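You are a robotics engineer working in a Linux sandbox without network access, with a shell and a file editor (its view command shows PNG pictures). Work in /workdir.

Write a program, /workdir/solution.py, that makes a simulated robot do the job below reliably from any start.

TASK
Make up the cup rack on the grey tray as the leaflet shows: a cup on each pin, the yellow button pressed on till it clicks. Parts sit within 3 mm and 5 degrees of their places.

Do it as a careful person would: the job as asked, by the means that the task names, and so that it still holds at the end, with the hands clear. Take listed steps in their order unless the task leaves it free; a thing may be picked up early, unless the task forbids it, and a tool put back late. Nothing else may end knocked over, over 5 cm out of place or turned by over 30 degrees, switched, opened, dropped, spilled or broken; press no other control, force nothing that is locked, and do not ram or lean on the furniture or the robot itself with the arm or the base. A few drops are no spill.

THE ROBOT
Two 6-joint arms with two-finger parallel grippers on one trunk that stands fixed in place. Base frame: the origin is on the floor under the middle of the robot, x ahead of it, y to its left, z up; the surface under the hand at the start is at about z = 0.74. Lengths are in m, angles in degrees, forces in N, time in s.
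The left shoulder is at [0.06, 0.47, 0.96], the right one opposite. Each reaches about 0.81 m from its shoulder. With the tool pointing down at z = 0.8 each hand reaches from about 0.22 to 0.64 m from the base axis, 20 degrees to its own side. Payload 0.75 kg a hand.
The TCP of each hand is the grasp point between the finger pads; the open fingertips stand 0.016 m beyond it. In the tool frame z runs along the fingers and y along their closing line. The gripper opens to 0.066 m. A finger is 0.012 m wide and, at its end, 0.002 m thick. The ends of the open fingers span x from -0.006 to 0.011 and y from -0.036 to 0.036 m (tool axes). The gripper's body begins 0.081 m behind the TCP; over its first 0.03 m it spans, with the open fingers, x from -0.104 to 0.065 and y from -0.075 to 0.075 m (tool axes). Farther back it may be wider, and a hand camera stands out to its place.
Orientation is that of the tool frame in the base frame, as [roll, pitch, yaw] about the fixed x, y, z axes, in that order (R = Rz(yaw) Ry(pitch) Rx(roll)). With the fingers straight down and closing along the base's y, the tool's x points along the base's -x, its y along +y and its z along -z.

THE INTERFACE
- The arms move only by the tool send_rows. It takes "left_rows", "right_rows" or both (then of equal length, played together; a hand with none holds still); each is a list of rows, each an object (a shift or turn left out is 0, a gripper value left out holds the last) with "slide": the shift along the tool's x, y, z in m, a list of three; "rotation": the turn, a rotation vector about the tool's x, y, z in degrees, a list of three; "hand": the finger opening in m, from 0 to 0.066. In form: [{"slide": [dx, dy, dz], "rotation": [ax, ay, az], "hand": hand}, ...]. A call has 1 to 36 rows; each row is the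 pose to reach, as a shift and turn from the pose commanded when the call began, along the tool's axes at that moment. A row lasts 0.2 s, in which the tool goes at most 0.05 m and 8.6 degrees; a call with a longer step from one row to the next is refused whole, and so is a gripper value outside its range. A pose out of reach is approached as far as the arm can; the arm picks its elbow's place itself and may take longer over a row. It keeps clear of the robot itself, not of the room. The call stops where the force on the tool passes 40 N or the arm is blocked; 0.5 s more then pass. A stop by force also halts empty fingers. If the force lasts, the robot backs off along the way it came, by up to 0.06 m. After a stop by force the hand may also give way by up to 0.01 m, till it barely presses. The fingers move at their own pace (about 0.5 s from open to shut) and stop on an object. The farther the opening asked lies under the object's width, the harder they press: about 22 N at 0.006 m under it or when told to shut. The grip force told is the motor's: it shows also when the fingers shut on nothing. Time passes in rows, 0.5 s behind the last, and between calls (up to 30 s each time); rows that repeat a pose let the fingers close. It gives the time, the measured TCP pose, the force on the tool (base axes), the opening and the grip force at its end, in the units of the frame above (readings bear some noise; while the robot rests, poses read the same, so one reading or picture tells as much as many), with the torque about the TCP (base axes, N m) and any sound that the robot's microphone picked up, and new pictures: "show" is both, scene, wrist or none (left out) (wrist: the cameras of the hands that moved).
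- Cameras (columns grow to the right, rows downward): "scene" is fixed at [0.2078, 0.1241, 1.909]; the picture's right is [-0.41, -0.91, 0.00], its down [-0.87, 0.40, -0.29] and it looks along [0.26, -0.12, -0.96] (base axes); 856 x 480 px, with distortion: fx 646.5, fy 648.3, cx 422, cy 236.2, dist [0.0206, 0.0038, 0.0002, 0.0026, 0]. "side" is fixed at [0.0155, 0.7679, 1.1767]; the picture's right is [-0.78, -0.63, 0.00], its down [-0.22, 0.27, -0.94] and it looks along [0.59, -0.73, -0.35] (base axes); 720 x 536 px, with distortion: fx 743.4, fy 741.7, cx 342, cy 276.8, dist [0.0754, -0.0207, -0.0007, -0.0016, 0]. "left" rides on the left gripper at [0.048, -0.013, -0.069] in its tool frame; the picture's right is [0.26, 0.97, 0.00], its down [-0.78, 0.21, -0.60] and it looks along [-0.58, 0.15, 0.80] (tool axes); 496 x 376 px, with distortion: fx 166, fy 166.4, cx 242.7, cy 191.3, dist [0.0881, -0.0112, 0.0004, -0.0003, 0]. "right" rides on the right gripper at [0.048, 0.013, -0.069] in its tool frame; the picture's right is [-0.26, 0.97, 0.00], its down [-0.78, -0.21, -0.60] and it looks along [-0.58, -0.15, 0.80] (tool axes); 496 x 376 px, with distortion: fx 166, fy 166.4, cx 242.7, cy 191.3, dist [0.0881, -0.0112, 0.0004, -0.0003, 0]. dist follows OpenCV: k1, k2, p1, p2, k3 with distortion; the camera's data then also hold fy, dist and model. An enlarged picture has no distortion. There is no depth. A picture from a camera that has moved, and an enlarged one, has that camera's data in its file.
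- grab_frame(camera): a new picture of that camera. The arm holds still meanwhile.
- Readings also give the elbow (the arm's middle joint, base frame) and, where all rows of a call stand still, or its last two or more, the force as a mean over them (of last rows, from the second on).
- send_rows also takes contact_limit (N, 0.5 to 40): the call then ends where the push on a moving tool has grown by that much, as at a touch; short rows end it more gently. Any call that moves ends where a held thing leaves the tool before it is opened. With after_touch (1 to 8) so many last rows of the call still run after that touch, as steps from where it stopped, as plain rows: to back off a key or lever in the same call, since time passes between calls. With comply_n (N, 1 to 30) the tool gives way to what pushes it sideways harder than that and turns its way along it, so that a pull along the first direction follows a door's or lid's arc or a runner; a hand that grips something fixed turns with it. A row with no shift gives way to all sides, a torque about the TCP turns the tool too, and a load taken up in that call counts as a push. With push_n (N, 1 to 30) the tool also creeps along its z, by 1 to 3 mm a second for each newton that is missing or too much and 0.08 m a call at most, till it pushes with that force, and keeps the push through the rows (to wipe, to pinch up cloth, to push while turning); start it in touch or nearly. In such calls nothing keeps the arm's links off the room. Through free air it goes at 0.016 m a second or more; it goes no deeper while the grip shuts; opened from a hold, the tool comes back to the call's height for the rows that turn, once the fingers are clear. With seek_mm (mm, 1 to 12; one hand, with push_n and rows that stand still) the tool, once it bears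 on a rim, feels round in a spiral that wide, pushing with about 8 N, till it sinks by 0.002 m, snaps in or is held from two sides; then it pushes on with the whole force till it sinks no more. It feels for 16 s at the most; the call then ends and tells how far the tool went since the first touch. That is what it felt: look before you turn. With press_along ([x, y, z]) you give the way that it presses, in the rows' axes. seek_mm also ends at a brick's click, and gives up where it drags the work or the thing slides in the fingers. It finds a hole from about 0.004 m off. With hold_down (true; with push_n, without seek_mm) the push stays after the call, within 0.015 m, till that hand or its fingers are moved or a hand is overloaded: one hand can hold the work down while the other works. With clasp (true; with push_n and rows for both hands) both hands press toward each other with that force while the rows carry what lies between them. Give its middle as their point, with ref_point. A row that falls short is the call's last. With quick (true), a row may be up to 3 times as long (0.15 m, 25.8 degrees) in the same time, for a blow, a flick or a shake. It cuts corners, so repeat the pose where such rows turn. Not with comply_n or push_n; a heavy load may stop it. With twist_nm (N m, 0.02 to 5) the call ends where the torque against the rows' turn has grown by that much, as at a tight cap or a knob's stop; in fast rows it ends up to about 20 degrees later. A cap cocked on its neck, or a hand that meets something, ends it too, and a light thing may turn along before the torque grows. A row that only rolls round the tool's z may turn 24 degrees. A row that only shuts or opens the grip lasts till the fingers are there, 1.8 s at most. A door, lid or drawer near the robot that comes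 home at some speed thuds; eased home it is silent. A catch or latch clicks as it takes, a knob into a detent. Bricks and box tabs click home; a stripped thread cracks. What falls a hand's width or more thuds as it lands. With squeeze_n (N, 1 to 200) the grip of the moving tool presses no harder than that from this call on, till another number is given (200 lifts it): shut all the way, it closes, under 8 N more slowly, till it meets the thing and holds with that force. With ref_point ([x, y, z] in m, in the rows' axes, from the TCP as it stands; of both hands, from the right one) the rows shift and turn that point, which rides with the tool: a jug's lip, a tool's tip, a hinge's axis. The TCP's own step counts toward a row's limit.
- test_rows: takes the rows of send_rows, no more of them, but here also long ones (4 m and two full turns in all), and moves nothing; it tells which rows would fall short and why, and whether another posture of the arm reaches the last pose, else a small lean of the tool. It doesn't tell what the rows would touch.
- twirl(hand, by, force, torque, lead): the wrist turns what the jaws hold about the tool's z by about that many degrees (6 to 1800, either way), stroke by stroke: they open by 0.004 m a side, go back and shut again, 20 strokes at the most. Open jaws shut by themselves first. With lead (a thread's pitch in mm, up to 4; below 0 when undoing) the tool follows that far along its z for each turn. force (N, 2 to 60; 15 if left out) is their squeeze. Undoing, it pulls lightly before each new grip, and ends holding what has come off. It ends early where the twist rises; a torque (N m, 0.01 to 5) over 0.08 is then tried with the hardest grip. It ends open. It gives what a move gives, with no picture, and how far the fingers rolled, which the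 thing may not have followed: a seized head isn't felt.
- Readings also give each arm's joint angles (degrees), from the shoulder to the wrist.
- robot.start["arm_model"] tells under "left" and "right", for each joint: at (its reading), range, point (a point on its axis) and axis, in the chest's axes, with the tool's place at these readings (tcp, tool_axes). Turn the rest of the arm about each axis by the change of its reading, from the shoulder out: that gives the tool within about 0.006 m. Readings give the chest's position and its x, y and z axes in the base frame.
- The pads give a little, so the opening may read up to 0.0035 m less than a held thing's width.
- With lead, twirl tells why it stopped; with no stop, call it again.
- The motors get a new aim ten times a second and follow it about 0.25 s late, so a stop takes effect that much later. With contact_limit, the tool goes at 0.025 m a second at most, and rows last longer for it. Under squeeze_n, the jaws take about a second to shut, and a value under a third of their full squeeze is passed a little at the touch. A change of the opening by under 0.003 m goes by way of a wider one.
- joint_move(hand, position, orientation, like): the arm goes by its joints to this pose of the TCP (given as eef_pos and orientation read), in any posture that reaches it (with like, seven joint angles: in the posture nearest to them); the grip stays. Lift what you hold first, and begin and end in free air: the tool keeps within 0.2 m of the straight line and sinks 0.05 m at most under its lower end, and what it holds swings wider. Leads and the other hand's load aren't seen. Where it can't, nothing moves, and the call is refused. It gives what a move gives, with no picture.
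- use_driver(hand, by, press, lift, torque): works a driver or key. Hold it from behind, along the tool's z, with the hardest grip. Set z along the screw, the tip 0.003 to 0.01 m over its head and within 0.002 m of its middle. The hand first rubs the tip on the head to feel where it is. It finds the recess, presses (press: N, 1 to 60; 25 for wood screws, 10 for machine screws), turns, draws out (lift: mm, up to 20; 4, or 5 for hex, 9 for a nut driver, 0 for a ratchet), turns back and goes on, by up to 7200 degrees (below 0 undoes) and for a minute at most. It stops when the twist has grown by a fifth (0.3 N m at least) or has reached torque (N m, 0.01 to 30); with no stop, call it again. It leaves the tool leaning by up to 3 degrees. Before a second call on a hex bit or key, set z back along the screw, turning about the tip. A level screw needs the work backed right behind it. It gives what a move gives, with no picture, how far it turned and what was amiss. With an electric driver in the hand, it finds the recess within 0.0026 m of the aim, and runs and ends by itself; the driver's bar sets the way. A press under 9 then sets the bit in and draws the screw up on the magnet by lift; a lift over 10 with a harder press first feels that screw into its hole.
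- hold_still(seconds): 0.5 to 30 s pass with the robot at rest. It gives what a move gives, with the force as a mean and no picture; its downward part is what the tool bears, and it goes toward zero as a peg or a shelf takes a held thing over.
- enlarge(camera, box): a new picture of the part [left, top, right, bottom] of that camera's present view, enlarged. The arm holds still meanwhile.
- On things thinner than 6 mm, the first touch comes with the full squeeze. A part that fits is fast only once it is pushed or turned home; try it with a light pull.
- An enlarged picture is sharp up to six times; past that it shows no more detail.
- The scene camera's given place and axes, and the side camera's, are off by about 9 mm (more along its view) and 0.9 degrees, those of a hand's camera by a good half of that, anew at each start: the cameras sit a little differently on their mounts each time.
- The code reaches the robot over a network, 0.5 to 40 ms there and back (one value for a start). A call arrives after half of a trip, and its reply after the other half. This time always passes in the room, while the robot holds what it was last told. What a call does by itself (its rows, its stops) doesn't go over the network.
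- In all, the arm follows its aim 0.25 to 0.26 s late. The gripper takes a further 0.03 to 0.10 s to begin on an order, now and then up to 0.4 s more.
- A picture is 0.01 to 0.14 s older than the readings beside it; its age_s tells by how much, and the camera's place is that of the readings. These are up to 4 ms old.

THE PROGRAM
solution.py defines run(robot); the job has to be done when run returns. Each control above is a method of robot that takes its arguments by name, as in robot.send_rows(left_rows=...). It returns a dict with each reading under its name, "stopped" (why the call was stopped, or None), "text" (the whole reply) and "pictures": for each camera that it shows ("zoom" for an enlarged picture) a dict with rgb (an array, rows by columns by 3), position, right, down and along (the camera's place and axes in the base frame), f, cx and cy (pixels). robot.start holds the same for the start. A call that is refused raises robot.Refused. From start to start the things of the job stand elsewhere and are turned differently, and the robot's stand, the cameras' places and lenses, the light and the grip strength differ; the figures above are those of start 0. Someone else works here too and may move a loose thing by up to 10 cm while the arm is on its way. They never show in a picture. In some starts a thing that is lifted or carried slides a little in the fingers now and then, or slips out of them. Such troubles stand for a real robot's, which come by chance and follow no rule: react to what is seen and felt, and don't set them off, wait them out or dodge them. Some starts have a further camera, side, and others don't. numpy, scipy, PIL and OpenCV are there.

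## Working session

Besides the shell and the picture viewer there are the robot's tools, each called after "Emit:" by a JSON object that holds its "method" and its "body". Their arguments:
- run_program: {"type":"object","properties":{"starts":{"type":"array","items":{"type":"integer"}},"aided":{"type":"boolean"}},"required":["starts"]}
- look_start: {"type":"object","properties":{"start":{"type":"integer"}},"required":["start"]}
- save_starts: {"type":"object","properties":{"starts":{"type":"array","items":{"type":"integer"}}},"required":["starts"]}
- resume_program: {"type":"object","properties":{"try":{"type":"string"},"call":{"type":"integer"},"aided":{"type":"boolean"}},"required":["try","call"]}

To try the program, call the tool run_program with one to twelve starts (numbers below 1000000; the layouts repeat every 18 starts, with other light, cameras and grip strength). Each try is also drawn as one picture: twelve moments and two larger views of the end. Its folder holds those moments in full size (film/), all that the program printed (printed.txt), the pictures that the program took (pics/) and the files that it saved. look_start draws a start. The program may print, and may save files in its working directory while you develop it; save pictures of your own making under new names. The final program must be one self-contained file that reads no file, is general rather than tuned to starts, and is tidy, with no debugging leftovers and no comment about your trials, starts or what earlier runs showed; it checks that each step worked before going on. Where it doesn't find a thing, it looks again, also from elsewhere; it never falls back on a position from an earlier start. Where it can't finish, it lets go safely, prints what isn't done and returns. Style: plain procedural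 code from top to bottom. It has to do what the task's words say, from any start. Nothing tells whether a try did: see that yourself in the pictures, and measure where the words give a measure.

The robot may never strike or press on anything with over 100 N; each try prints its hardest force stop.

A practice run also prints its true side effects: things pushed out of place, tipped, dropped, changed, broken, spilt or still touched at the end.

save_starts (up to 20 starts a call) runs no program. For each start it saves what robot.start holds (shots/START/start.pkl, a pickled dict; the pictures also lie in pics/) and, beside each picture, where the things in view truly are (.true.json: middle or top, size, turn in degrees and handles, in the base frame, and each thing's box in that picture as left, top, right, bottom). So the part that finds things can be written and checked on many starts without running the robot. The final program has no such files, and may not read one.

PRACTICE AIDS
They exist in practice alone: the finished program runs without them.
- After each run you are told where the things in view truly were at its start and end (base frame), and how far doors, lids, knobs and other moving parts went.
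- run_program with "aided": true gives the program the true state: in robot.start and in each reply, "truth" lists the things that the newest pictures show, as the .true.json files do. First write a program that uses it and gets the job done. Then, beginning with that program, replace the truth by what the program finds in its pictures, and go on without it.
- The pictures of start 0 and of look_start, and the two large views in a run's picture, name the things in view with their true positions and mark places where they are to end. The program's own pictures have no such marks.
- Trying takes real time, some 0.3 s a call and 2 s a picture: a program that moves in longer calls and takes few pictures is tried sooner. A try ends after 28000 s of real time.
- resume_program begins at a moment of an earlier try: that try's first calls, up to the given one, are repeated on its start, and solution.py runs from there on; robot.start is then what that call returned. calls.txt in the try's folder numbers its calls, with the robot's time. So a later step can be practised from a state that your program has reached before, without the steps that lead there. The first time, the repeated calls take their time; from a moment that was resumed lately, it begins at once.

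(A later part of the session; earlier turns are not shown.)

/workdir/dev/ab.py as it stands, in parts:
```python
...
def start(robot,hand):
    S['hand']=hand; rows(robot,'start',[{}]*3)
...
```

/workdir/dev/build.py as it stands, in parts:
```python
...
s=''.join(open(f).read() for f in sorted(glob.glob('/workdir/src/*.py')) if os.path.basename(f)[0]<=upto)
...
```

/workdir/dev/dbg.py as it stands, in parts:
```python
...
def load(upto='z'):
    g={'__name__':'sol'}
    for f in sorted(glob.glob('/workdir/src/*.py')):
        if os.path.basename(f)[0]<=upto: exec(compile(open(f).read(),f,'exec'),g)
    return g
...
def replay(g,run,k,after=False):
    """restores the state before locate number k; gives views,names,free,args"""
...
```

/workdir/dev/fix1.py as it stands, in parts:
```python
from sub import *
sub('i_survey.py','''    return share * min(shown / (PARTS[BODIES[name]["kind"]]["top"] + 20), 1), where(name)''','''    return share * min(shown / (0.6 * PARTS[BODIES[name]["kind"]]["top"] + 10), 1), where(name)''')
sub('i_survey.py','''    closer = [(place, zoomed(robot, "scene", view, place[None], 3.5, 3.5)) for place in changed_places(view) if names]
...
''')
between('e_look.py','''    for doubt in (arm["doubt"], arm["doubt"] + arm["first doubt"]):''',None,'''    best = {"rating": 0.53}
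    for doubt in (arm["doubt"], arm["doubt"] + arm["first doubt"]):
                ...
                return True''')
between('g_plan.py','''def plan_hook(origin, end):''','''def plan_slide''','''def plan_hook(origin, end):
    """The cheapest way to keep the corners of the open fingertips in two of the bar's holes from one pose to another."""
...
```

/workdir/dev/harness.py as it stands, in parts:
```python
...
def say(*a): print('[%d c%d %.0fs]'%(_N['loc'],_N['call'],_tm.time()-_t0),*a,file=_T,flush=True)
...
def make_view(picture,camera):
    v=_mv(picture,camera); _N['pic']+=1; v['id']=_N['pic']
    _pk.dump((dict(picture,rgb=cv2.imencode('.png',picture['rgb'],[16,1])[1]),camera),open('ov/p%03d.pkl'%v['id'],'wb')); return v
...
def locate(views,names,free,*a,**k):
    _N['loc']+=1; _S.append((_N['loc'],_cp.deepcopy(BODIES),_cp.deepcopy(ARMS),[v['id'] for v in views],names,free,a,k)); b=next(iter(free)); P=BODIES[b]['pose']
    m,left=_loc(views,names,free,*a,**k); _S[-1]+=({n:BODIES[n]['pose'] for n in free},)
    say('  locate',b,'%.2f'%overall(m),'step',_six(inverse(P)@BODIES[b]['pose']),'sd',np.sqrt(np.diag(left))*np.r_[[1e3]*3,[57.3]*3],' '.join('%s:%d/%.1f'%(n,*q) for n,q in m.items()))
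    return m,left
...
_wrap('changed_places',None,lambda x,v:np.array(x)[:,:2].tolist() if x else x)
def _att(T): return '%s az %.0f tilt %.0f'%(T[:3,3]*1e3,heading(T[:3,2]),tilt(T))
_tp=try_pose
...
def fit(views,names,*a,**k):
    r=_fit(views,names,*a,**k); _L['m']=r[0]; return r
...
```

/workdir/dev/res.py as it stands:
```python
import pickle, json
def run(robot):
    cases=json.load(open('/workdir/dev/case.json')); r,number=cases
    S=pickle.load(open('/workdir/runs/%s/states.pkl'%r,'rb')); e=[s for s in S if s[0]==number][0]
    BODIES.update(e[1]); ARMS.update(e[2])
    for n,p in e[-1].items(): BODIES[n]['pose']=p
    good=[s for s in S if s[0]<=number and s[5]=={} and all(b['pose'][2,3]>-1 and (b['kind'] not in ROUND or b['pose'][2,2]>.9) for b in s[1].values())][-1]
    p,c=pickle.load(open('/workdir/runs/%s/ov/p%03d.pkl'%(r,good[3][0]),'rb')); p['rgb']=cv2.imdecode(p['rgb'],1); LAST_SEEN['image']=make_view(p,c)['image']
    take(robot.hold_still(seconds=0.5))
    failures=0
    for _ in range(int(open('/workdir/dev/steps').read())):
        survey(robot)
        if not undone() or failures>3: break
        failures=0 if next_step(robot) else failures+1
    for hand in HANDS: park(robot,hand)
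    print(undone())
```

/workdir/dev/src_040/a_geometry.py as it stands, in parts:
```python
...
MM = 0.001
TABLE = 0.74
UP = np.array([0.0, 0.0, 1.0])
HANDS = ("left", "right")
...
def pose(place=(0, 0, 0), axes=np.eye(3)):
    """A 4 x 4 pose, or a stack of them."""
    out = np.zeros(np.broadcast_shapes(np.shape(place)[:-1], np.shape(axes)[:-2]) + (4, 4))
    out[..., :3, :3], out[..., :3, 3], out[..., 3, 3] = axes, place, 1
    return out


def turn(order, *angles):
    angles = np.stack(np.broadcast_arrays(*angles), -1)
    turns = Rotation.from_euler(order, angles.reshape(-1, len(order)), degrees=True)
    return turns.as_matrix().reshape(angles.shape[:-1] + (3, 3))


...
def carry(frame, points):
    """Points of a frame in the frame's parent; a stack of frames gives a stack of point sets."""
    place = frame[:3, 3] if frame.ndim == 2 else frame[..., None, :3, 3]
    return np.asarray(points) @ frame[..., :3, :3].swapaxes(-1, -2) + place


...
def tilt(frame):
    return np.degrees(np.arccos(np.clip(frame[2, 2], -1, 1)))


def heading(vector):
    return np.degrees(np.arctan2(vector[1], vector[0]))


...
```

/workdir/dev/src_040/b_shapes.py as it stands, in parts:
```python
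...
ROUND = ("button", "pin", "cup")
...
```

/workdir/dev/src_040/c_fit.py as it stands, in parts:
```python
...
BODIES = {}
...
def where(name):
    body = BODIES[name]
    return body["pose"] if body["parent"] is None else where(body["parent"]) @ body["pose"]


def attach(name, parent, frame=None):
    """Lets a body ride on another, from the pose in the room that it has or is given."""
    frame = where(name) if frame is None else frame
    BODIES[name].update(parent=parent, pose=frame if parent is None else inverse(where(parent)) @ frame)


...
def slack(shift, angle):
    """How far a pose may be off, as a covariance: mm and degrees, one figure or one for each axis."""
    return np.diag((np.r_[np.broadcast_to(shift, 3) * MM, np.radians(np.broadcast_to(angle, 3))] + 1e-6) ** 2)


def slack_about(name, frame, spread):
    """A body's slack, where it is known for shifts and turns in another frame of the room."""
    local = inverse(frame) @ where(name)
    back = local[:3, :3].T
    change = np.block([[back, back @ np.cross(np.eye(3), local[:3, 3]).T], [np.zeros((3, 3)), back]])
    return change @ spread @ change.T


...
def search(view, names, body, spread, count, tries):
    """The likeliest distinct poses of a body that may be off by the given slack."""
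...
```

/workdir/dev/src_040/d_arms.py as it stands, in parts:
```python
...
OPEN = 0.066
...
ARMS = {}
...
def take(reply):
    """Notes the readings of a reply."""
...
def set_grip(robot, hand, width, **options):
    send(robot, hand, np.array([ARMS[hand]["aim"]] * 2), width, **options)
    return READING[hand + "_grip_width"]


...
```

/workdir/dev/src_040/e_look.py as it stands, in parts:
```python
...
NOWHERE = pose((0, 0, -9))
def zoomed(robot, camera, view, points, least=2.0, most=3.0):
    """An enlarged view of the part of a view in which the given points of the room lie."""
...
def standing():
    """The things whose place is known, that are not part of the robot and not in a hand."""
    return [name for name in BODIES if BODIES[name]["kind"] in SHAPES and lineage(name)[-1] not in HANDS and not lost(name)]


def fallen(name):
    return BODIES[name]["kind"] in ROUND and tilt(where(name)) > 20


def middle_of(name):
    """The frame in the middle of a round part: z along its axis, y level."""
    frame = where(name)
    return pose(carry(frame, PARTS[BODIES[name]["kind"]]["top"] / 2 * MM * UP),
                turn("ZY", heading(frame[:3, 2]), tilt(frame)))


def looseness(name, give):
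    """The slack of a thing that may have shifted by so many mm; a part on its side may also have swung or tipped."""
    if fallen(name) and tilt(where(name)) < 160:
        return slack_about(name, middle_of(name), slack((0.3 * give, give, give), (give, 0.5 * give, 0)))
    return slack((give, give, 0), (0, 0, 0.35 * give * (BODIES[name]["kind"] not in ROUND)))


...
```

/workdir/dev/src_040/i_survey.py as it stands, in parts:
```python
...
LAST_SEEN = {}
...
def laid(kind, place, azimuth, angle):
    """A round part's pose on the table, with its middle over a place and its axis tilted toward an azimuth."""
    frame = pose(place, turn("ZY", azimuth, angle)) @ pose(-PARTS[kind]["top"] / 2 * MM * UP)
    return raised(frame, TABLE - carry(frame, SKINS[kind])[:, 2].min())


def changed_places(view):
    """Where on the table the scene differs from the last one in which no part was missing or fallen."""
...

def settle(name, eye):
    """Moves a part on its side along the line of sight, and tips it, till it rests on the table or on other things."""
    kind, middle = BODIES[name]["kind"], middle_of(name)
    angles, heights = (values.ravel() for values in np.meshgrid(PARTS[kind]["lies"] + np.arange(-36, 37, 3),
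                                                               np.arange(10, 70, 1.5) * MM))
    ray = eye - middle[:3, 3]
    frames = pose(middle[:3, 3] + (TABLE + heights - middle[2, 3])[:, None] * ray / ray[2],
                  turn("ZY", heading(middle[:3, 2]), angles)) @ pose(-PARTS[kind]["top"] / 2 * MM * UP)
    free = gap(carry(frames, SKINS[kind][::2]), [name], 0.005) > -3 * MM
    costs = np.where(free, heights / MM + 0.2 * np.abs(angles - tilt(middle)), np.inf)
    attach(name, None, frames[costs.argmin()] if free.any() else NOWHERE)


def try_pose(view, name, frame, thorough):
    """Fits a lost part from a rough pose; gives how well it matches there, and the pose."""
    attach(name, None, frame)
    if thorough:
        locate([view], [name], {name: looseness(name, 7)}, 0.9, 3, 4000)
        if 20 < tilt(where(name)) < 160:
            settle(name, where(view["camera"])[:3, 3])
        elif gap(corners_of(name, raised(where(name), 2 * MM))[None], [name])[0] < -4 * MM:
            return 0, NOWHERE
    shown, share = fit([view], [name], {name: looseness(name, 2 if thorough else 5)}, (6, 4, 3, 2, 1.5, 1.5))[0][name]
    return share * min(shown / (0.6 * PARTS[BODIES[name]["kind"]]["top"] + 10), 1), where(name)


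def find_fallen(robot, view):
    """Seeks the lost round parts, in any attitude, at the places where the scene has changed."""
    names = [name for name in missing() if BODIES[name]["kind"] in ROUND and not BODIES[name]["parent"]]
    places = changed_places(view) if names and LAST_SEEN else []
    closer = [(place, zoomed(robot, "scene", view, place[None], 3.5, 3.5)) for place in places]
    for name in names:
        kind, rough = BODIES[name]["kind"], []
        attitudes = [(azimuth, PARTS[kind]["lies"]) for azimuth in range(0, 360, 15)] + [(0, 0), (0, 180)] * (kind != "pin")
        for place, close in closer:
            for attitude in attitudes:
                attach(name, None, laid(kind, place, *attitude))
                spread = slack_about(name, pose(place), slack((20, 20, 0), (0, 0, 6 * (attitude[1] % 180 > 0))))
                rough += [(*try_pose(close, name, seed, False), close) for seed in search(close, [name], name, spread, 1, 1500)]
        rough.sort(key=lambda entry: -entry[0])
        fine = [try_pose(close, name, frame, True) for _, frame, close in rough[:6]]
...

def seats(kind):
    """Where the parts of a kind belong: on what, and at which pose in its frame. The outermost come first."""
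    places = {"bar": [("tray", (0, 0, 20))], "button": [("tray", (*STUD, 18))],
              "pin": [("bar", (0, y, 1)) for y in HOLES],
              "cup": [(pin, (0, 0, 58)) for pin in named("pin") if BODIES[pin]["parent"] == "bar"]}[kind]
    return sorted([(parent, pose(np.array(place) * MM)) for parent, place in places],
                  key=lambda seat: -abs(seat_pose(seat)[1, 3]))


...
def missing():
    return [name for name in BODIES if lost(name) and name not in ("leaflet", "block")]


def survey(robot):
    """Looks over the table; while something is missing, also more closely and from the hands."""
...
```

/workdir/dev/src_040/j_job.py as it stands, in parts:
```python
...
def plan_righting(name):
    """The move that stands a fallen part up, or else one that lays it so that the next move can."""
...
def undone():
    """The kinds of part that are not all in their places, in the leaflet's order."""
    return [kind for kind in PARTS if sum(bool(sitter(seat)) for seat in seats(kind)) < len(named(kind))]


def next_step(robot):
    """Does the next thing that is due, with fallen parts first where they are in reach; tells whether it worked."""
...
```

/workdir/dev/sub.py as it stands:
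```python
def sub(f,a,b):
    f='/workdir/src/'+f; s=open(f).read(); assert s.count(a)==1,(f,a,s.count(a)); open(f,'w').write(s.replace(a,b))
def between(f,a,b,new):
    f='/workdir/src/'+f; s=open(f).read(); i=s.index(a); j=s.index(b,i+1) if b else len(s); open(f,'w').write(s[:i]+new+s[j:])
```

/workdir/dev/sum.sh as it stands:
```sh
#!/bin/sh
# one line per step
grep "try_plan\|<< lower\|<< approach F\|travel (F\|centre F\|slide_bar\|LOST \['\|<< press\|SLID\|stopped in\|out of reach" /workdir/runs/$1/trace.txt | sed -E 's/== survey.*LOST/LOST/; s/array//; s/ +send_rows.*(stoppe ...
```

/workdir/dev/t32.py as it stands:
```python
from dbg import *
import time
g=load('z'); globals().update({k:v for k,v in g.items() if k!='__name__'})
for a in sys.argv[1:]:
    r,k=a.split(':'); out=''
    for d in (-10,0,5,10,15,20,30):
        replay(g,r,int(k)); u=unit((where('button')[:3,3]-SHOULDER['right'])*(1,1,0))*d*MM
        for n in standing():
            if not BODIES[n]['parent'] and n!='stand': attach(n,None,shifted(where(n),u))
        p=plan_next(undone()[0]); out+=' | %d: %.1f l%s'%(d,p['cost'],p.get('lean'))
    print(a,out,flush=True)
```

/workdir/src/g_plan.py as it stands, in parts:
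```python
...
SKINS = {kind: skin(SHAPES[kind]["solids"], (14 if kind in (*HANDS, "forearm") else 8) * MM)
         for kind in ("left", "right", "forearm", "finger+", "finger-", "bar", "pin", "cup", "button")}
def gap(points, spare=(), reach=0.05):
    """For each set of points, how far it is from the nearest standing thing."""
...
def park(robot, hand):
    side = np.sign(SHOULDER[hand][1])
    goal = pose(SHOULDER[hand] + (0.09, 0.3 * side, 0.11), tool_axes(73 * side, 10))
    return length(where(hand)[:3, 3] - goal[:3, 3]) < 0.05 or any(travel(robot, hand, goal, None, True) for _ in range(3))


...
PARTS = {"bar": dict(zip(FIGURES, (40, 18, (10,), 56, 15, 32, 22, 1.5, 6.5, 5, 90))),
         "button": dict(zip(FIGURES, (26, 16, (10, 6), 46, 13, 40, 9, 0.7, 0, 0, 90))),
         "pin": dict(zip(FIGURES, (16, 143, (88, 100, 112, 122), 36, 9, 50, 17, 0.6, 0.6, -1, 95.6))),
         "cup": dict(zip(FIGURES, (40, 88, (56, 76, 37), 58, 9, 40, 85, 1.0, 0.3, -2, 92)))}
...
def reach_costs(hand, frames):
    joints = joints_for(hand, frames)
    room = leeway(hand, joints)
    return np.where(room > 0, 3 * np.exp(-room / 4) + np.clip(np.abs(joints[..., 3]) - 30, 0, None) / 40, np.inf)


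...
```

```bash
cd /workdir && python3 -c "
import pickle
st=pickle.load(open('shots/14/start.pkl','rb')); m=st['arm_model']['right']
print({k:(v if k!='joints' else '') for k,v in m.items()} if isinstance(m,dict) else m)
for j in m['joints']: print(j)
"; grep -h " q \[" runs/040_start*/trace.txt | sed -E 's/.* q \[([^]]*)\].*/\1/' | awk '{print $2}' | sort -n | tail -8 | tr '\n' ' '; grep -h "out of reach" runs/0[2-4]*/trace.txt | cut -c1-330 | tail -5
```

```text
{'at': [52.51, 19.24, 0.0, 68.46, 0.06, 93.59, 52.11], 'range': [[-175.0, 175.0], [-104.0, 70.0], [0.0, 0.0], [2.0, 178.0], [-175.0, 175.0], [-105.0, 126.0], [-175.0, 175.0]], 'point': [[0.06, -0.47, -0.0481], [0.06, -0.47, 0.0], [0.06, -0.47, 0.0], [0.1544, -0.3469, 0.2636], [0.276, -0.1884, 0.2717], [0.3368, -0.1091, 0.2757], [0.3353, -0.1109, 0.171]], 'axis': [[0.0, 0.0, 1.0], [-0.7935, 0.6086, 0.0], [0.0, 0.0, 0.0], [-0.7935, 0.6086, 0.0], [0.6081, 0.7929, 0.0402], [-0.7935, 0.6085, 0.0011], [-0.0145, -0.0171, -0.9997]], 'slides': [False, False, False, False, False, False, False], 'tcp': [0.334, -0.1125, 0.076], 'tool_axes': [[-0.9999, -0.0062, 0.0138], [-0.0065, 0.9998, -0.017], [-0.0137, -0.0171, -0.9998]]}
65. 66. 67. 67. 68. 68. 70. 70. [179 c600 1168s]     send_rows l {'n': 4} t844 [472.9 -72.2 993.7] F [-5.5, 7.1, -7.1] w40.0 32.6  {'left hand out of reach, approached as far as the arm can': 'row 1 (row 1: the arm is stretched; short by 0.013 m and 1.0 degrees)'} 
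[182 c605 1180s]     send_rows l {'n': 7} t852 [ 482.5  -71.2 1032.3] F [-3.3, 3.1, -2.1] w40.0 33.0  {'left hand out of reach, approached as far as the arm can': 'row 3 (row 3: the arm is stretched; short by 0.006 m and 0.0 degrees)'} Traceback (most recent call last):
  File "<string>", line 5, in <module>
    for j in m['joints']: print(j)
             ~^^^^^^^^^^
KeyError: 'joints'
```

```bash
cd /workdir/dev && python3 - <<'EOF'
from sub import *
sub('g_plan.py','''    return np.where(room > 0, 3 * np.exp(-room / 4) + np.clip(np.abs(joints[..., 3]) - 30, 0, None) / 40, np.inf)''',
'''    costs = 3 * np.exp(-room / 4) + 6 * np.clip(-room, 0, None) + np.clip(np.abs(joints[..., 3]) - 30, 0, None) / 40
    return np.where(room > -1.8, costs, np.inf)''')
EOF
timeout 550 python3 t32.py 040_start212:21 040_start209:25; cd ..; echo '["026_start35",51]' > dev/case.json; echo 3 > dev/steps; python3 dev/build.py z dev/res.py dev/harness.py; grep -E "^\[[0-9]+ c1[67][0-9] " runs/026_start35/trace.txt | grep -v "  err \|locate" | cut -c1-220 | tail -12
```

```text
040_start212:21  | -10: 14.4 l41 | 0: 17.6 l44 | 5: 19.3 l47 | 10: 29.4 l47 | 15: inf lNone | 20: inf lNone | 30: inf lNone
040_start209:25  | -10: 7.7 l41 | 0: 9.2 l41 | 5: 9.9 l44 | 10: 11.0 l47 | 15: 12.0 l47 | 20: 15.8 l55 | 30: inf lNone
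2070 lines
[49 c168 377s]     send_rows l {'n': 2} t286 [470.5 -86.3 856.5] F [-6.5, 7.4, 1.7] w15.4 20.5   
[49 c169 379s]     send_rows l {'n': 7} t287 [469.8 -85.7 878.3] F [1.2, -3.1, -8.2] w15.4 20.8   
[49 c169 379s] << pick True
[50 c171 383s]     send_rows l {'n': 36} t290 [ 445.9  -54.7 1028. ] F [0.7, -1.6, 3.2] w0.0 16.4 stopped in row 9 (left hand): the held thing left the tool; the commanded p  
[50 c171 383s] << travel (False, 'left')
[50 c172 385s]     send_rows l {'n': 2} t291 [ 445.3  -55.4 1023.9] F [-10.2, 13.7, -4.0] w33.0 0.0   
[50 c173 387s]     send_rows l {'n': 11} t294 [ 420.   -19.1 1086.6] F [10.9, -14.6, 5.6] w33.0 0.1   
[50 c173 387s] << try_plan (False, 'pin 3')
[50 c174 392s]     send_rows l {'n': 36} t301 [ 136.8  763.2 1077.2] F [2.5, 7.4, 3.4] w33.0 0.0   
[50 c175 394s]     send_rows l {'n': 6} t303 [ 129.1  761.2 1075.9] F [2.2, 7.6, 3.7] w33.0 0.2   
[50 c175 394s] << travel (True, 'left')
[51 c178 400s] == survey tray:219/0.80 leaflet:152/0.84 block:92/0.90 cup 1:29/0.93 cup 2:37/0.84 cup 3:32/0.97 cup 4:37/0.90 cup 5:36/0.87 pin 1:164/0.69 pin 2:172/0.66 pin 4:172/0.79 pin 5:172/0.74 pin 3:169/0.25!! bar
```

Emit:
{"method": "resume_program", "body": {"try": "026_start35", "call": 178}}

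```text
start 35: the program crashed; ended at 308 s after 15 calls; force stops 0; side effects: none; picture: runs/041_start35/film.png
truly, at the start (base frame, m): rack bar middle [0.695, 0.19, 0.749], turned -85.0 degrees; mandrel pin middle [0.469, -0.093, 0.824], turned -87.0 degrees; trimmed cup middle [0.639, 0.517, 0.784], turned 20.0 degrees; mandrel pin middle [0.529, -0.09, 0.824], turned -87.0 degrees; trimmed cup middle [0.521, 0.525, 0.784], turned 48.0 degrees; mandrel pin middle [0.589, -0.088, 0.824], turned -87.0 degrees; trimmed cup middle [0.373, 0.131, 0.784], turned 52.0 degrees; mandrel pin middle [0.502, -0.152, 0.824], turned -87.0 degrees; trimmed cup middle [0.278, 0.284, 0.784], turned -21.0 degrees; mandrel pin middle [0.562, -0.149, 0.824], turned -87.0 degrees; trimmed cup middle [0.641, 0.427, 0.784], turned -13.0 degrees; lot button middle [0.523, -0.278, 0.748], turned 7.0 degrees; mould base middle [0.538, -0.68, 0.805], turned -90.0 degrees; riser block middle [0.498, -0.855, 0.762], turned -90.0 degrees; grey set-up tray middle [0.538, 0.16, 0.761], turned -90.0 degrees; core plate middle [0.493, -0.43, 0.749], turned -90.0 degrees
truly, at the end (base frame, m): rack bar middle [0.538, 0.16, 0.769], turned -90.0 degrees; mandrel pin middle [0.465, -0.087, 0.841], turned -85.0 degrees; trimmed cup middle [0.639, 0.517, 0.784], turned 20.0 degrees; mandrel pin middle [0.529, -0.09, 0.824], turned -87.0 degrees; trimmed cup middle [0.521, 0.525, 0.784], turned 48.0 degrees; mandrel pin middle [0.589, -0.088, 0.824], turned -87.0 degrees; trimmed cup middle [0.373, 0.131, 0.784], turned 52.0 degrees; mandrel pin middle [0.502, -0.152, 0.824], turned -87.0 degrees; trimmed cup middle [0.278, 0.284, 0.784], turned -21.0 degrees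; mandrel pin middle [0.562, -0.149, 0.824], turned -87.0 degrees; trimmed cup middle [0.641, 0.427, 0.784], turned -13.0 degrees; lot button middle [0.492, 0.265, 0.766], turned 89.0 degrees
Traceback (most recent call last):
  File "solution.py", line 2068, in run
    try: _run(_Robot(robot))
         ~~~~^^^^^^^^^^^^^^^
  File "solution.py", line 1968, in run
    survey(robot)
    ~~~~~~^^^^^^^
  File "solution.py", line 1827, in survey
    look_with_hand(robot, hand, swing)
    ~~~~~~~~~~~~~~^^^^^^^^^^^^^^^^^^^^
  File "solution.py", line 2025, in w
    r=f(*a,**k)
  File "solution.py", line 1805, in look_with_hand
    if not park(robot, HANDS[hand == "left"]) or not travel(robot, hand, goal, OPEN):
                                                     ~~~~~~^^^^^^^^^^^^^^^^^^^^^^^^^
  File "solution.py", line 2025, in w
    r=f(*a,**k)
  File "solution.py", line 1001, in travel
    if not ARMS[hand]["aim known"]:
           ~~~~~~~~~~^^^^^^^^^^^^^
KeyError: 'aim known'
```

```bash
cd /workdir && grep -v "send_rows\|  err " runs/041_start35/trace.txt | cut -c1-220 | head -30; ls runs/041_start35/ runs/041_start35/pics | head -40
```

```text
[0 c1 220s]     hold_still r {'seconds': 0.5} t304 [ 139.5 -748.8 1080.4] F [0.4, -0.3, -1.2] w43.1 0.1   
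[0 c2 222s] << changed_places [[0.5175000000000003, -0.10500000000001486]]
[1 c3 225s]   locate pin 3 0.34 step [ 0.3 -1.7  0.3 -1.6 -0.3  0. ] sd [2.8 1.4 1.1 2.7 1.6 0. ] pin 3:47/0.3
[1 c3 225s] << try_pose pin 3 0.31 [448.  -96.  762.7] az -1 tilt 72 from [453.6 -95.8 759.5] az -2 tilt 95
[2 c3 225s]   locate pin 3 0.26 step [-0.5 12.1 -0.8 -0.2 -0.1  0. ] sd [4.3 1.9 0.9 1.9 3.  0. ] pin 3:85/0.3
[2 c3 225s] << try_pose pin 3 0.19 [571.1 -22.3 762. ] az -91 tilt 78 from [569.2 -20.5 760.8] az -92 tilt 96
[3 c3 226s]   locate pin 3 0.26 step [ 2.7 -1.4  0.7 -1.1 -2.2 -0. ] sd [3.9 1.8 0.7 1.6 2.7 0. ] pin 3:99/0.3
[3 c3 226s] << try_pose pin 3 0.19 [533.2 -96.4 773.3] az 87 tilt 95 from [536.3 -96.4 759.8] az 87 tilt 95
[4 c3 226s]   locate pin 3 0.32 step [-0.7  4.2 -7.1  0.8  0.7 -0. ] sd [2.6 1.3 1.  0.6 1.  0. ] pin 3:47/0.3
[4 c3 226s] << try_pose pin 3 0.13 [473.2 -67.9 783.2] az -54 tilt 93 from [484.9 -78.3 761.5] az -54 tilt 96
[5 c3 226s]   locate pin 3 0.32 step [-0.2  0.  -0.  -0.1  0.2 -0. ] sd [4.3 9.1 0.7 3.9 3.  0. ] pin 3:40/0.3
[5 c3 226s] << try_pose pin 3 0.15 [567.3 -76.4 785.5] az -138 tilt 96 from [575.6 -76.9 760.6] az -137 tilt 96
[6 c3 226s]   locate pin 3 0.28 step [  0.7 -12.1  -8.8  -9.   -0.5  -0. ] sd [3.4 1.9 0.5 1.  2.  0. ] pin 3:137/0.3
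[6 c3 226s] << try_pose pin 3 0.23 [ 495.3 -140.6  793.4] az 88 tilt 104 from [ 495.5 -131.1  760.9] az 82 tilt 96
[7 c5 231s] == survey tray:219/0.79 leaflet:152/0.83 block:92/0.90 cup 1:29/0.93 cup 2:37/0.84 cup 3:32/0.96 cup 4:37/0.91 cup 5:36/0.88 pin 1:164/0.72 pin 2:172/0.64 pin 4:171/0.79 pin 5:172/0.74 pin 3:170/0.28!! bar:46
[7 c15 244s] Traceback (most recent call last):
  File "solution.py", line 2068, in run
    try: _run(_Robot(robot))
         ~~~~^^^^^^^^^^^^^^^
  File "solution.py", line 1968, in run
    survey(robot)
    ~~~~~~^^^^^^^
  File "solution.py", line 1827, in survey
    look_with_hand(robot, hand, swing)
    ~~~~~~~~~~~~~~^^^^^^^^^^^^^^^^^^^^
  File "solution.py", line 2025, in w
    r=f(*a,**k)
  File "solution.py", line 1805, in look_with_hand
    if not park(robot, HANDS[hand == "left"]) or not travel(robot, hand, goal, OPEN):
                                                     ~~~~~~^^^^^^^^^^^^^^^^^^^^^^^^^
runs/041_start35/:
calls.txt
end.pkl
film
film.png
ov
pics
printed.txt
solution.py
states.pkl
trace.txt

runs/041_start35/pics:
207_zoom.json
207_zoom.png
209_scene.json
209_scene.png
210_zoom.json
210_zoom.png
211_zoom.json
211_zoom.png
212_zoom.json
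212_zoom.png
213_zoom.json
213_zoom.png
214_zoom.json
214_zoom.png
215_zoom.json
215_zoom.png
216_zoom.json
216_zoom.png
217_zoom.json
217_zoom.png
218_zoom.json
218_zoom.png
219_zoom.json
219_zoom.png
220_zoom.json
220_zoom.png
221_zoom.json
```

View /workdir/runs/041_start35/pics/211_zoom.png

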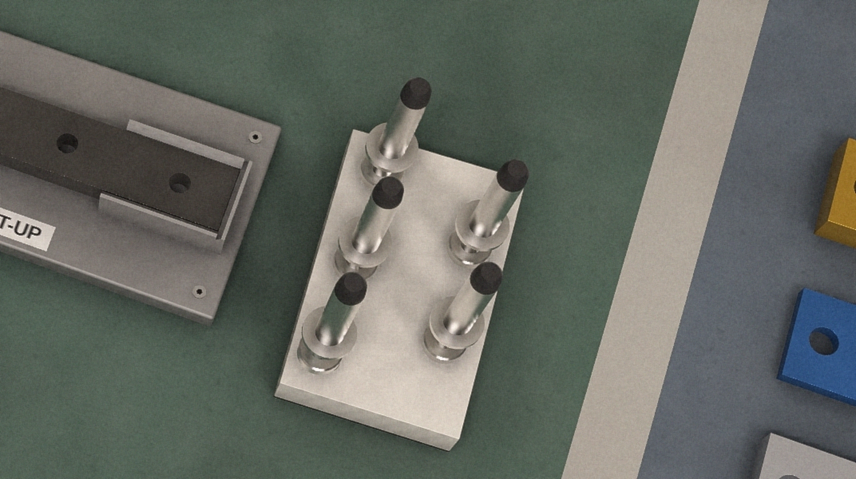

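```bash
cd /workdir/dev && python3 - <<'EOF'
from sub import *
between('i_survey.py','def settle(name, eye):','def seats(kind):','''def settle(name, eye):
    """Moves a part along the line of sight till it rests on the table or on other things; on its side it may tip."""
    figures, middle, skin_points = PARTS[BODIES[name]["kind"]], middle_of(name), SKINS[BODIES[name]["kind"]]
    if on_its_side(name):
        angles, heights, overlap = figures["lies"] + np.arange(-36, 37, 3), np.arange(10, 70, 1.5), 3 * MM
    else:
        angles, heights, overlap = 180 * fallen(name), figures["top"] / 2 + np.arange(0, 45, 0.5), 0.6 * MM
    angles, heights = (values.ravel() for values in np.meshgrid(angles, heights))
    ray = eye - middle[:3, 3]
    frames = pose(middle[:3, 3] + (TABLE + heights * MM - middle[2, 3])[:, None] * ray / ray[2],
                  turn("ZY", heading(middle[:3, 2]), angles)) @ pose(-figures["top"] / 2 * MM * UP)
    free = gap(carry(frames, skin_points[::2]), [name], 0.005) > -overlap
    costs = np.where(free, heights + 0.2 * np.abs(angles - tilt(middle)), np.inf)
    attach(name, None, frames[costs.argmin()] if free.any() else NOWHERE)


def try_pose(view, name, frame, thorough):
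    """Fits a lost part from a rough pose; gives how well it matches there, and the pose."""
    attach(name, None, frame)
    if thorough:
        locate([view], [name], {name: looseness(name, 7)}, 0.9, 3, 4000)
    if thorough or not on_its_side(name):
        settle(name, where(view["camera"])[:3, 3])
    shown, share = fit([view], [name], {name: looseness(name, 2 if thorough else 5)}, (6, 4, 3, 2, 1.5, 1.5))[0][name]
    return share * min(shown / (0.6 * PARTS[BODIES[name]["kind"]]["top"] + 10), 1), where(name)


def rough_poses(view, name, place):
    """The likeliest poses of a lost part near a place: on its side, upright or upside down."""
    kind = BODIES[name]["kind"]
    attitudes = [(azimuth, PARTS[kind]["lies"]) for azimuth in range(0, 360, 15)] + [(0, 0)] + [(0, 180)] * (kind != "pin")
    seeds = []
    for attitude in attitudes:
        attach(name, None, laid(kind, place, *attitude))
        spread, count = (slack((20, 20, 0), (0, 0, 6)), 1) if on_its_side(name) else (slack((30, 30, 0), 0), 6)
        seeds += search(view, [name], name, slack_about(name, pose(place), spread), count, 1500 * count)
    return seeds


def find_fallen(robot, view):
    """Seeks the lost round parts, in any attitude, at the places where the scene has changed."""
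    names = [name for name in missing() if BODIES[name]["kind"] in ROUND and not BODIES[name]["parent"]]
    places = changed_places(view) if names and LAST_SEEN else []
    closer = [(place, zoomed(robot, "scene", view, place[None], 3.5, 3.5)) for place in places]
    for name in names:
        rough = [(*try_pose(close, name, seed, False), close)
                 for place, close in closer for seed in rough_poses(close, name, place)]
        rough.sort(key=lambda entry: -entry[0])
        fine = [try_pose(close, name, frame, True) for _, frame, close in rough[:6]]
        attach(name, None, max(fine + [(0.55, NOWHERE)], key=itemgetter(0))[1])


''')
sub('e_look.py','''def middle_of(name):''','''def on_its_side(name):
    return fallen(name) and tilt(where(name)) < 160


def middle_of(name):''')
sub('e_look.py','''    if fallen(name) and tilt(where(name)) < 160:
        return slack_about''','''    if on_its_side(name):
        return slack_about''')
EOF
cat > res.py <<'EOF'
import pickle, json
def run(robot):
    cases=json.load(open('/workdir/dev/case.json')); r,number=cases[:2]; drop=cases[2] if len(cases)>2 else None
    S=pickle.load(open('/workdir/runs/%s/states.pkl'%r,'rb')); e=[s for s in S if s[0]==number][0]
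    BODIES.update(e[1]); ARMS.update(e[2])
    for a in ARMS.values(): a.setdefault('aim known',False); a.setdefault('camera found',True)
    for n,p in e[-1].items(): BODIES[n]['pose']=p
    good=[s for s in S if s[0]<=number and s[5]=={} and all(b['pose'][2,3]>-1 and (b['kind'] not in ROUND or b['pose'][2,2]>.9) for b in s[1].values())][-1]
    p,c=pickle.load(open('/workdir/runs/%s/ov/p%03d.pkl'%(r,good[3][0]),'rb')); p['rgb']=cv2.imdecode(p['rgb'],1); LAST_SEEN['image']=make_view(p,c)['image']
    take(robot.hold_still(seconds=0.5))
    if drop:
        fo=follow; todo=list(drop)
        def dropping(robot,hand,path,*a,**k):
            if not (todo and ARMS[hand]['holds'] and len(path)==3 and 'width' in k): return fo(robot,hand,path,*a,**k)
            share=todo.pop(0)
            if share is None: return fo(robot,hand,path,*a,**k)
            stops=np.array([ARMS[hand]['joints'],*path]); n=int(share); mid=stops[n]+(share-n)*(stops[n+1]-stops[n])
            fo(robot,hand,list(path[:n])+[mid],*a,**k); say('>> try_plan DROP at',where(ARMS[hand]['holds'])[:3,3]*1e3); set_grip(robot,hand,OPEN); set_grip(robot,hand,0); return False
        globals()['follow']=dropping
    failures=0
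    for _ in range(int(open('/workdir/dev/steps').read())):
        survey(robot)
        if not undone() or failures>3: break
        failures=0 if next_step(robot) else failures+1
    for hand in HANDS: park(robot,hand)
    print(undone())
EOF
cd ..; echo 2 > dev/steps; python3 dev/build.py z dev/res.py dev/harness.py
```

```text
2092 lines
```

Emit:
{"method": "resume_program", "body": {"try": "026_start35", "call": 178}}

```text
start 35: the program ran to its end; ended at 419 s after 83 calls; force stops 0; side effects: none; picture: runs/042_start35/film.png
truly, at the start (base frame, m): rack bar middle [0.695, 0.19, 0.749], turned -85.0 degrees; mandrel pin middle [0.469, -0.093, 0.824], turned -87.0 degrees; trimmed cup middle [0.639, 0.517, 0.784], turned 20.0 degrees; mandrel pin middle [0.529, -0.09, 0.824], turned -87.0 degrees; trimmed cup middle [0.521, 0.525, 0.784], turned 48.0 degrees; mandrel pin middle [0.589, -0.088, 0.824], turned -87.0 degrees; trimmed cup middle [0.373, 0.131, 0.784], turned 52.0 degrees; mandrel pin middle [0.502, -0.152, 0.824], turned -87.0 degrees; trimmed cup middle [0.278, 0.284, 0.784], turned -21.0 degrees; mandrel pin middle [0.562, -0.149, 0.824], turned -87.0 degrees; trimmed cup middle [0.641, 0.427, 0.784], turned -13.0 degrees; lot button middle [0.523, -0.278, 0.748], turned 7.0 degrees; mould base middle [0.538, -0.68, 0.805], turned -90.0 degrees; riser block middle [0.498, -0.855, 0.762], turned -90.0 degrees; grey set-up tray middle [0.538, 0.16, 0.761], turned -90.0 degrees; core plate middle [0.493, -0.43, 0.749], turned -90.0 degrees
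truly, at the end (base frame, m): rack bar middle [0.538, 0.16, 0.769], turned -90.0 degrees; mandrel pin middle [0.538, 0.3, 0.832], turned -65.0 degrees; trimmed cup middle [0.639, 0.517, 0.784], turned 20.0 degrees; mandrel pin middle [0.538, 0.229, 0.832], turned -10.0 degrees; trimmed cup middle [0.521, 0.525, 0.784], turned 48.0 degrees; mandrel pin middle [0.589, -0.088, 0.824], turned -87.0 degrees; trimmed cup middle [0.373, 0.131, 0.784], turned 52.0 degrees; mandrel pin middle [0.502, -0.152, 0.824], turned -87.0 degrees; trimmed cup middle [0.278, 0.284, 0.784], turned -21.0 degrees; mandrel pin middle [0.562, -0.149, 0.824], turned -87.0 degrees; trimmed cup middle [0.641, 0.427, 0.784], turned -13.0 degrees; lot button middle [0.492, 0.265, 0.766], turned 89.0 degrees
['pin', 'cup']
```

```bash
cd /workdir && echo '["040_start217",28,[1.5]]' > dev/case.json; echo 4 > dev/steps
```

```text
(no output)
```

Emit:
{"method": "resume_program", "body": {"try": "040_start217", "call": 85}}

```text
start 217: the program ran to its end; ended at 419 s after 145 calls; force stops 0; side effects: none; picture: runs/043_start217/film.png
truly, at the start (base frame, m): rack bar middle [0.628, -0.213, 0.749], turned -96.0 degrees; mandrel pin middle [0.4, -0.465, 0.824], turned -64.0 degrees; trimmed cup middle [0.573, 0.107, 0.784], turned 28.0 degrees; mandrel pin middle [0.453, -0.438, 0.824], turned -64.0 degrees; trimmed cup middle [0.299, -0.189, 0.784], turned 160.0 degrees; mandrel pin middle [0.507, -0.411, 0.824], turned -64.0 degrees; trimmed cup middle [0.289, 0.182, 0.784], turned -46.0 degrees; mandrel pin middle [0.453, -0.505, 0.824], turned -64.0 degrees; trimmed cup middle [0.463, 0.203, 0.784], turned -133.0 degrees; mandrel pin middle [0.507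, -0.478, 0.824], turned -64.0 degrees; trimmed cup middle [0.656, 0.112, 0.784], turned -98.0 degrees; lot button middle [0.332, -0.333, 0.748], turned 128.0 degrees; grey set-up tray middle [0.488, -0.14, 0.761], turned -90.0 degrees; pin block middle [0.467, -0.465, 0.755], turned -64.0 degrees; core plate middle [0.443, -0.73, 0.749], turned -90.0 degrees
truly, at the end (base frame, m): rack bar middle [0.488, -0.141, 0.769], turned -90.0 degrees; mandrel pin middle [0.479, -0.424, 0.784], turned -134.0 degrees; trimmed cup middle [0.573, 0.107, 0.784], turned 28.0 degrees; mandrel pin middle [0.488, -0.281, 0.832], turned -43.0 degrees; trimmed cup middle [0.299, -0.189, 0.784], turned 160.0 degrees; mandrel pin middle [0.508, -0.411, 0.824], turned -61.0 degrees; trimmed cup middle [0.289, 0.182, 0.784], turned -46.0 degrees; mandrel pin middle [0.487, -0.211, 0.832], turned -47.0 degrees; trimmed cup middle [0.463, 0.203, 0.784], turned -133.0 degrees; mandrel pin middle [0.487, -0.141, 0.832], turned -2.0 degrees; trimmed cup middle [0.656, 0.112, 0.784], turned -98.0 degrees; lot button middle [0.442, -0.035, 0.766], turned 119.0 degrees; brown mailer right front ear middle [0.376, 0.775, 0.741], turned to -0.0 degrees (shut 90.0, open 0.0); brown mailer front wall middle [0.375, 0.89, 0.741], turned to 0.0 degrees (shut 90.0, open 0.0); core plate middle [0.443, -0.73, 0.749], turned -90.0 degrees
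truly, parts that move: brown mailer right front ear turns from 90 (shut) to 0 (open) degrees: -0 at the start, -0 to -0 on the way, -0 at the end; brown mailer front wall turns from 90 (shut) to 0 (open) degrees: 0 at the start, 0 to 0 on the way, 0 at the end; brown mailer right inner wall turns from 90 (shut) to 0 (open) degrees: 0 at the start, 0 to 0 on the way, 0 at the end
['pin', 'cup']
```

```bash
cd /workdir; sh dev/sum.sh 043_start217; grep "try_pose\|changed_pl" runs/043_start217/trace.txt | cut -c1-170 | head -20
```

```text
[1 c4 0.2 right pin 3 h88 l20 seat bar [ 0. -140. 1.] | SLID pin 3 True [ -3.4 -1.5 -17. -2. 3.8] | 
[5 c17 DROP at [ 390.1 -433. 992.5] | travel (False, 'right') | (False, 'pin 3') | 
[12 c27 0.3 right pin 2 h88 l20 seat bar [ 0. -140. 1.] | lower (True, ([ 0.7, 0. , -1.2, 0.3, -0.8])) | (True, 'pin 2') | 
[27 c62 0.5 right pin 5 h88 l20 seat bar [ 0. -70. 1.] | lower (True, ([ 0.5, -0.2, -0.7, -0.1, -0.8])) | (True, 'pin 5') | 
[40 c99 0.6 right pin 4 h88 l20 seat bar [0. 0. 1.] | SLID pin 4 True [ 1.6 0.4 -9.2 -0.1 -3.2] | lower (True, ([ 0.1, 0.1, -0.3, 0.3, -1.2])) | (True, 'pin 4') | 

[5 c23 205s] << changed_places [[0.3950000000000002, -0.49500000000000655], [0.48000000000000026, -0.46250000000000724]]
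[6 c25 211s] << try_pose pin 3 0.00 [    0.     0. -9000.] az 0 tilt 0 from [ 443.3 -431.8  769.5] az 129 tilt 0
[7 c25 211s] << try_pose pin 3 0.00 [    0.     0. -9000.] az 0 tilt 0 from [ 433.  -425.4  760.5] az 50 tilt 0
[8 c25 211s] << try_pose pin 3 0.86 [ 399.5 -398.7  786.3] az -40 tilt 95 from [ 409.  -407.7  758.4] az -41 tilt 94
[9 c25 212s] << try_pose pin 3 0.00 [    0.     0. -9000.] az 0 tilt 0 from [ 410.6 -504.7  769.5] az -136 tilt 0
[10 c25 212s] << try_pose pin 3 0.86 [ 399.5 -398.7  786.3] az -40 tilt 95 from [ 409.1 -407.5  758.4] az -41 tilt 94
[11 c25 212s] << try_pose pin 3 0.86 [ 399.5 -398.7  786.3] az -40 tilt 95 from [ 410.1 -406.1  759.5] az -45 tilt 95
```

```bash
cd /workdir && ls runs/043_start217/pics | head -12 | tr '\n' ' '; grep -n "zoom\|enlarge" runs/043_start217/calls.txt | sed -n '1,200p' | tail -32 | head -12 | cut -c1-150; cat dev/pv.py
```

```text
106_zoom.json 106_zoom.png 108_scene.json 108_scene.png 109_zoom.json 109_zoom.png 110_zoom.json 110_zoom.png 112_right.json 112_right.png 113_zoom.json 113_zoom.png 92:92 165.2 s enlarge
96:96 169.0 s enlarge
109:109 193.6 s enlarge
110:110 193.6 s enlarge
111:111 197.7 s enlarge
112:112 197.9 s enlarge
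115:115 225.1 s enlarge
119:119 229.8 s enlarge
126:126 242.8 s enlarge
129:129 244.3 s enlarge
134:134 249.0 s enlarge
137:137 250.4 s enlarge
# usage: pv.py run id [id...] -> raw pictures (ov/pNNN) ; id may be Lk for those of locate k
import pickle,sys,cv2,numpy as np
run=sys.argv[1]; S=None; ids=[]
for a in sys.argv[2:]:
    if a[0]=='L':
        S=S or pickle.load(open(f'/workdir/runs/{run}/states.pkl','rb')); k,*off=a[1:].split('+'); v=[s for s in S if s[0]==int(k)][0][3]
        ids+=[v[0]+int(off[0])] if off else v
    else: ids.append(int(a))
I=[]
for i in ids:
    p,c=pickle.load(open(f'/workdir/runs/{run}/ov/p%03d.pkl'%i,'rb')); im=cv2.imdecode(p['rgb'],1)[:,:,::-1].copy(); s=min(800/im.shape[1],520/im.shape[0]); im=cv2.resize(im,None,fx=s,fy=s,interpolation=cv2.INTER_CUBIC)
    im=np.clip(im*(160/max(np.percentile(im,85),30)),0,255).astype('u1')
    im=cv2.copyMakeBorder(im,0,520-len(im),0,800-im.shape[1],0); cv2.putText(im,str(i),(5,25),0,.9,(0,0,255),2); I.append(im)
I+=[I[0]*0]*(len(I)%2); cv2.imwrite('/workdir/dev/a.png',np.vstack([np.hstack(I[k:k+2]) for k in range(0,len(I),2)])); print(ids)
```

```bash
cd /workdir/dev && python3 pv.py 043_start217 L8 L40+0 && cat > t33.py <<'EOF'
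from dbg import *
import time
g=load('z'); globals().update({k:v for k,v in g.items() if k!='__name__'})
for a in sys.argv[1:]:
    r,k=a.split(':'); replay(g,r,int(k))
    for n in standing():
        if fallen(n):
            t=time.time(); p=plan_righting(n); print(a,n,where(n)[:3,3],'az %.0f tilt %.0f'%(heading(where(n)[:3,2]),tilt(where(n))),{k:v for k,v in p.items() if k in('cost','hand','lean','height')},p.get('seat',[0])[0],'%.0fs'%(time.time()-t))
EOF
grep "== survey" ../runs/043_start217/trace.txt | cut -c1-30; python3 t33.py 043_start217:12 043_start217:27 043_start217:40
```

```text
[12, 48]
[1 c4 168s] == survey tray:177
[12 c27 217s] == survey tray:1
[27 c62 304s] == survey tray:1
[40 c99 404s] == survey tray:1
043_start217:12 pin 3 [ 0.4  -0.4   0.79] az -40 tilt 95 {'cost': inf} 0 25s
043_start217:27 pin 3 [ 0.4  -0.4   0.79] az -40 tilt 95 {'cost': inf} 0 24s
043_start217:40 pin 3 [ 0.4  -0.4   0.79] az -40 tilt 95 {'cost': inf} 0 20s
```

View /workdir/dev/a.png

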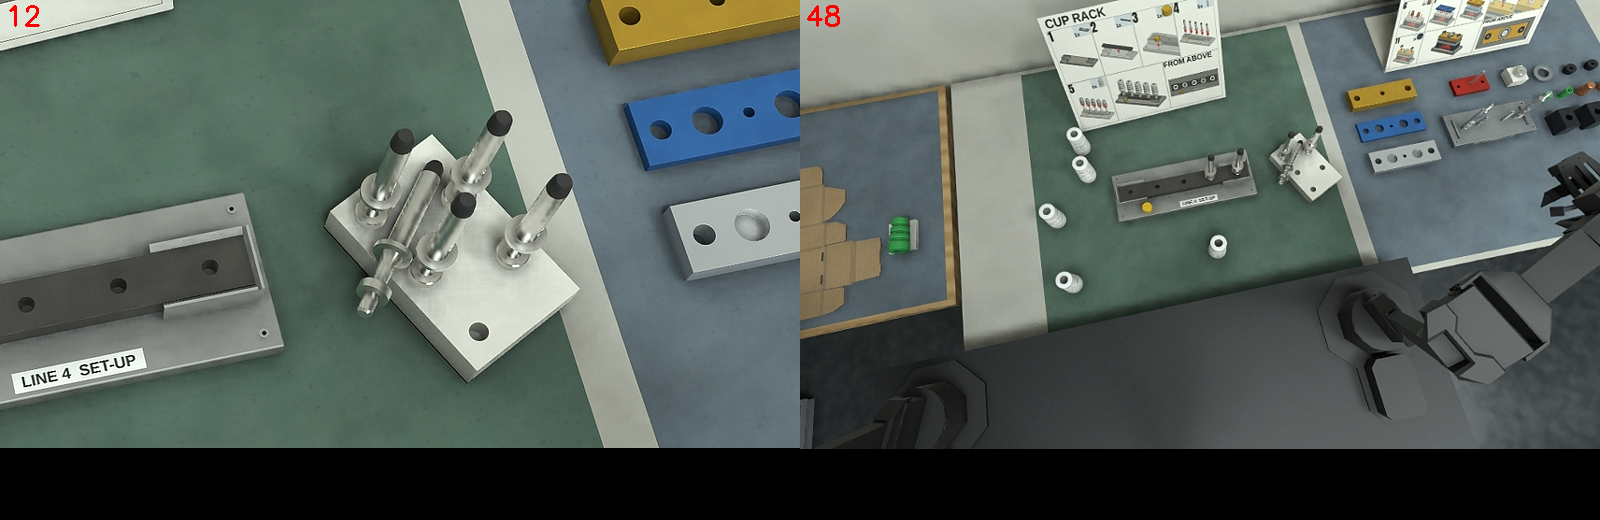

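```bash
cd /workdir && echo '["043_start217",40]' > dev/case.json; echo 5 > dev/steps; sed -i 's/good=\[s for s in S if s\[0\]<=number and s\[5\]=={}/good=[s for s in S if s[0]<=number and s[5]=={}/' dev/res.py; sed -n 183,186p runs/043_start217/calls.txt | cut -c1-80
```

```text
183 337.7 s enlarge
184 337.8 s enlarge
185 366.7 s send_rows
186 366.7 s grab_frame
```

Emit:
{"method": "resume_program", "body": {"try": "043_start217", "call": 184}}

```text
start 217: the program ran to its end; ended at 624 s after 227 calls; force stops 0; side effects: none; picture: runs/044_start217/film.png
truly, at the start (base frame, m): rack bar middle [0.628, -0.213, 0.749], turned -96.0 degrees; mandrel pin middle [0.4, -0.465, 0.824], turned -64.0 degrees; trimmed cup middle [0.573, 0.107, 0.784], turned 28.0 degrees; mandrel pin middle [0.453, -0.438, 0.824], turned -64.0 degrees; trimmed cup middle [0.299, -0.189, 0.784], turned 160.0 degrees; mandrel pin middle [0.507, -0.411, 0.824], turned -64.0 degrees; trimmed cup middle [0.289, 0.182, 0.784], turned -46.0 degrees; mandrel pin middle [0.453, -0.505, 0.824], turned -64.0 degrees; trimmed cup middle [0.463, 0.203, 0.784], turned -133.0 degrees; mandrel pin middle [0.507, -0.478, 0.824], turned -64.0 degrees; trimmed cup middle [0.656, 0.112, 0.784], turned -98.0 degrees; lot button middle [0.332, -0.333, 0.748], turned 128.0 degrees; grey set-up tray middle [0.488, -0.14, 0.761], turned -90.0 degrees; pin block middle [0.467, -0.465, 0.755], turned -64.0 degrees; core plate middle [0.443, -0.73, 0.749], turned -90.0 degrees
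truly, at the end (base frame, m): rack bar middle [0.488, -0.141, 0.769], turned -90.0 degrees; mandrel pin middle [0.487, -0.141, 0.832], turned -3.0 degrees; trimmed cup middle [0.573, 0.107, 0.784], turned 28.0 degrees; mandrel pin middle [0.488, -0.281, 0.832], turned -41.0 degrees; trimmed cup middle [0.487, -0.282, 0.863], turned 109.0 degrees; mandrel pin middle [0.487, -0.001, 0.832], turned -6.0 degrees; trimmed cup middle [0.289, 0.182, 0.784], turned -46.0 degrees; mandrel pin middle [0.488, -0.211, 0.832], turned -47.0 degrees; trimmed cup middle [0.463, 0.203, 0.784], turned -133.0 degrees; mandrel pin middle [0.487, -0.071, 0.832], turned 8.0 degrees; trimmed cup middle [0.656, 0.112, 0.784], turned -98.0 degrees; lot button middle [0.442, -0.035, 0.766], turned 119.0 degrees; brown mailer right front ear middle [0.376, 0.775, 0.741], turned to -0.0 degrees (shut 90.0, open 0.0); brown mailer front wall middle [0.375, 0.89, 0.741], turned to 0.0 degrees (shut 90.0, open 0.0); core plate middle [0.443, -0.73, 0.749], turned -90.0 degrees
truly, parts that move: brown mailer right front ear turns from 90 (shut) to 0 (open) degrees: -0 at the start, -0 to -0 on the way, -0 at the end; brown mailer front wall turns from 90 (shut) to 0 (open) degrees: 0 at the start, 0 to 0 on the way, 0 at the end
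['cup']
```

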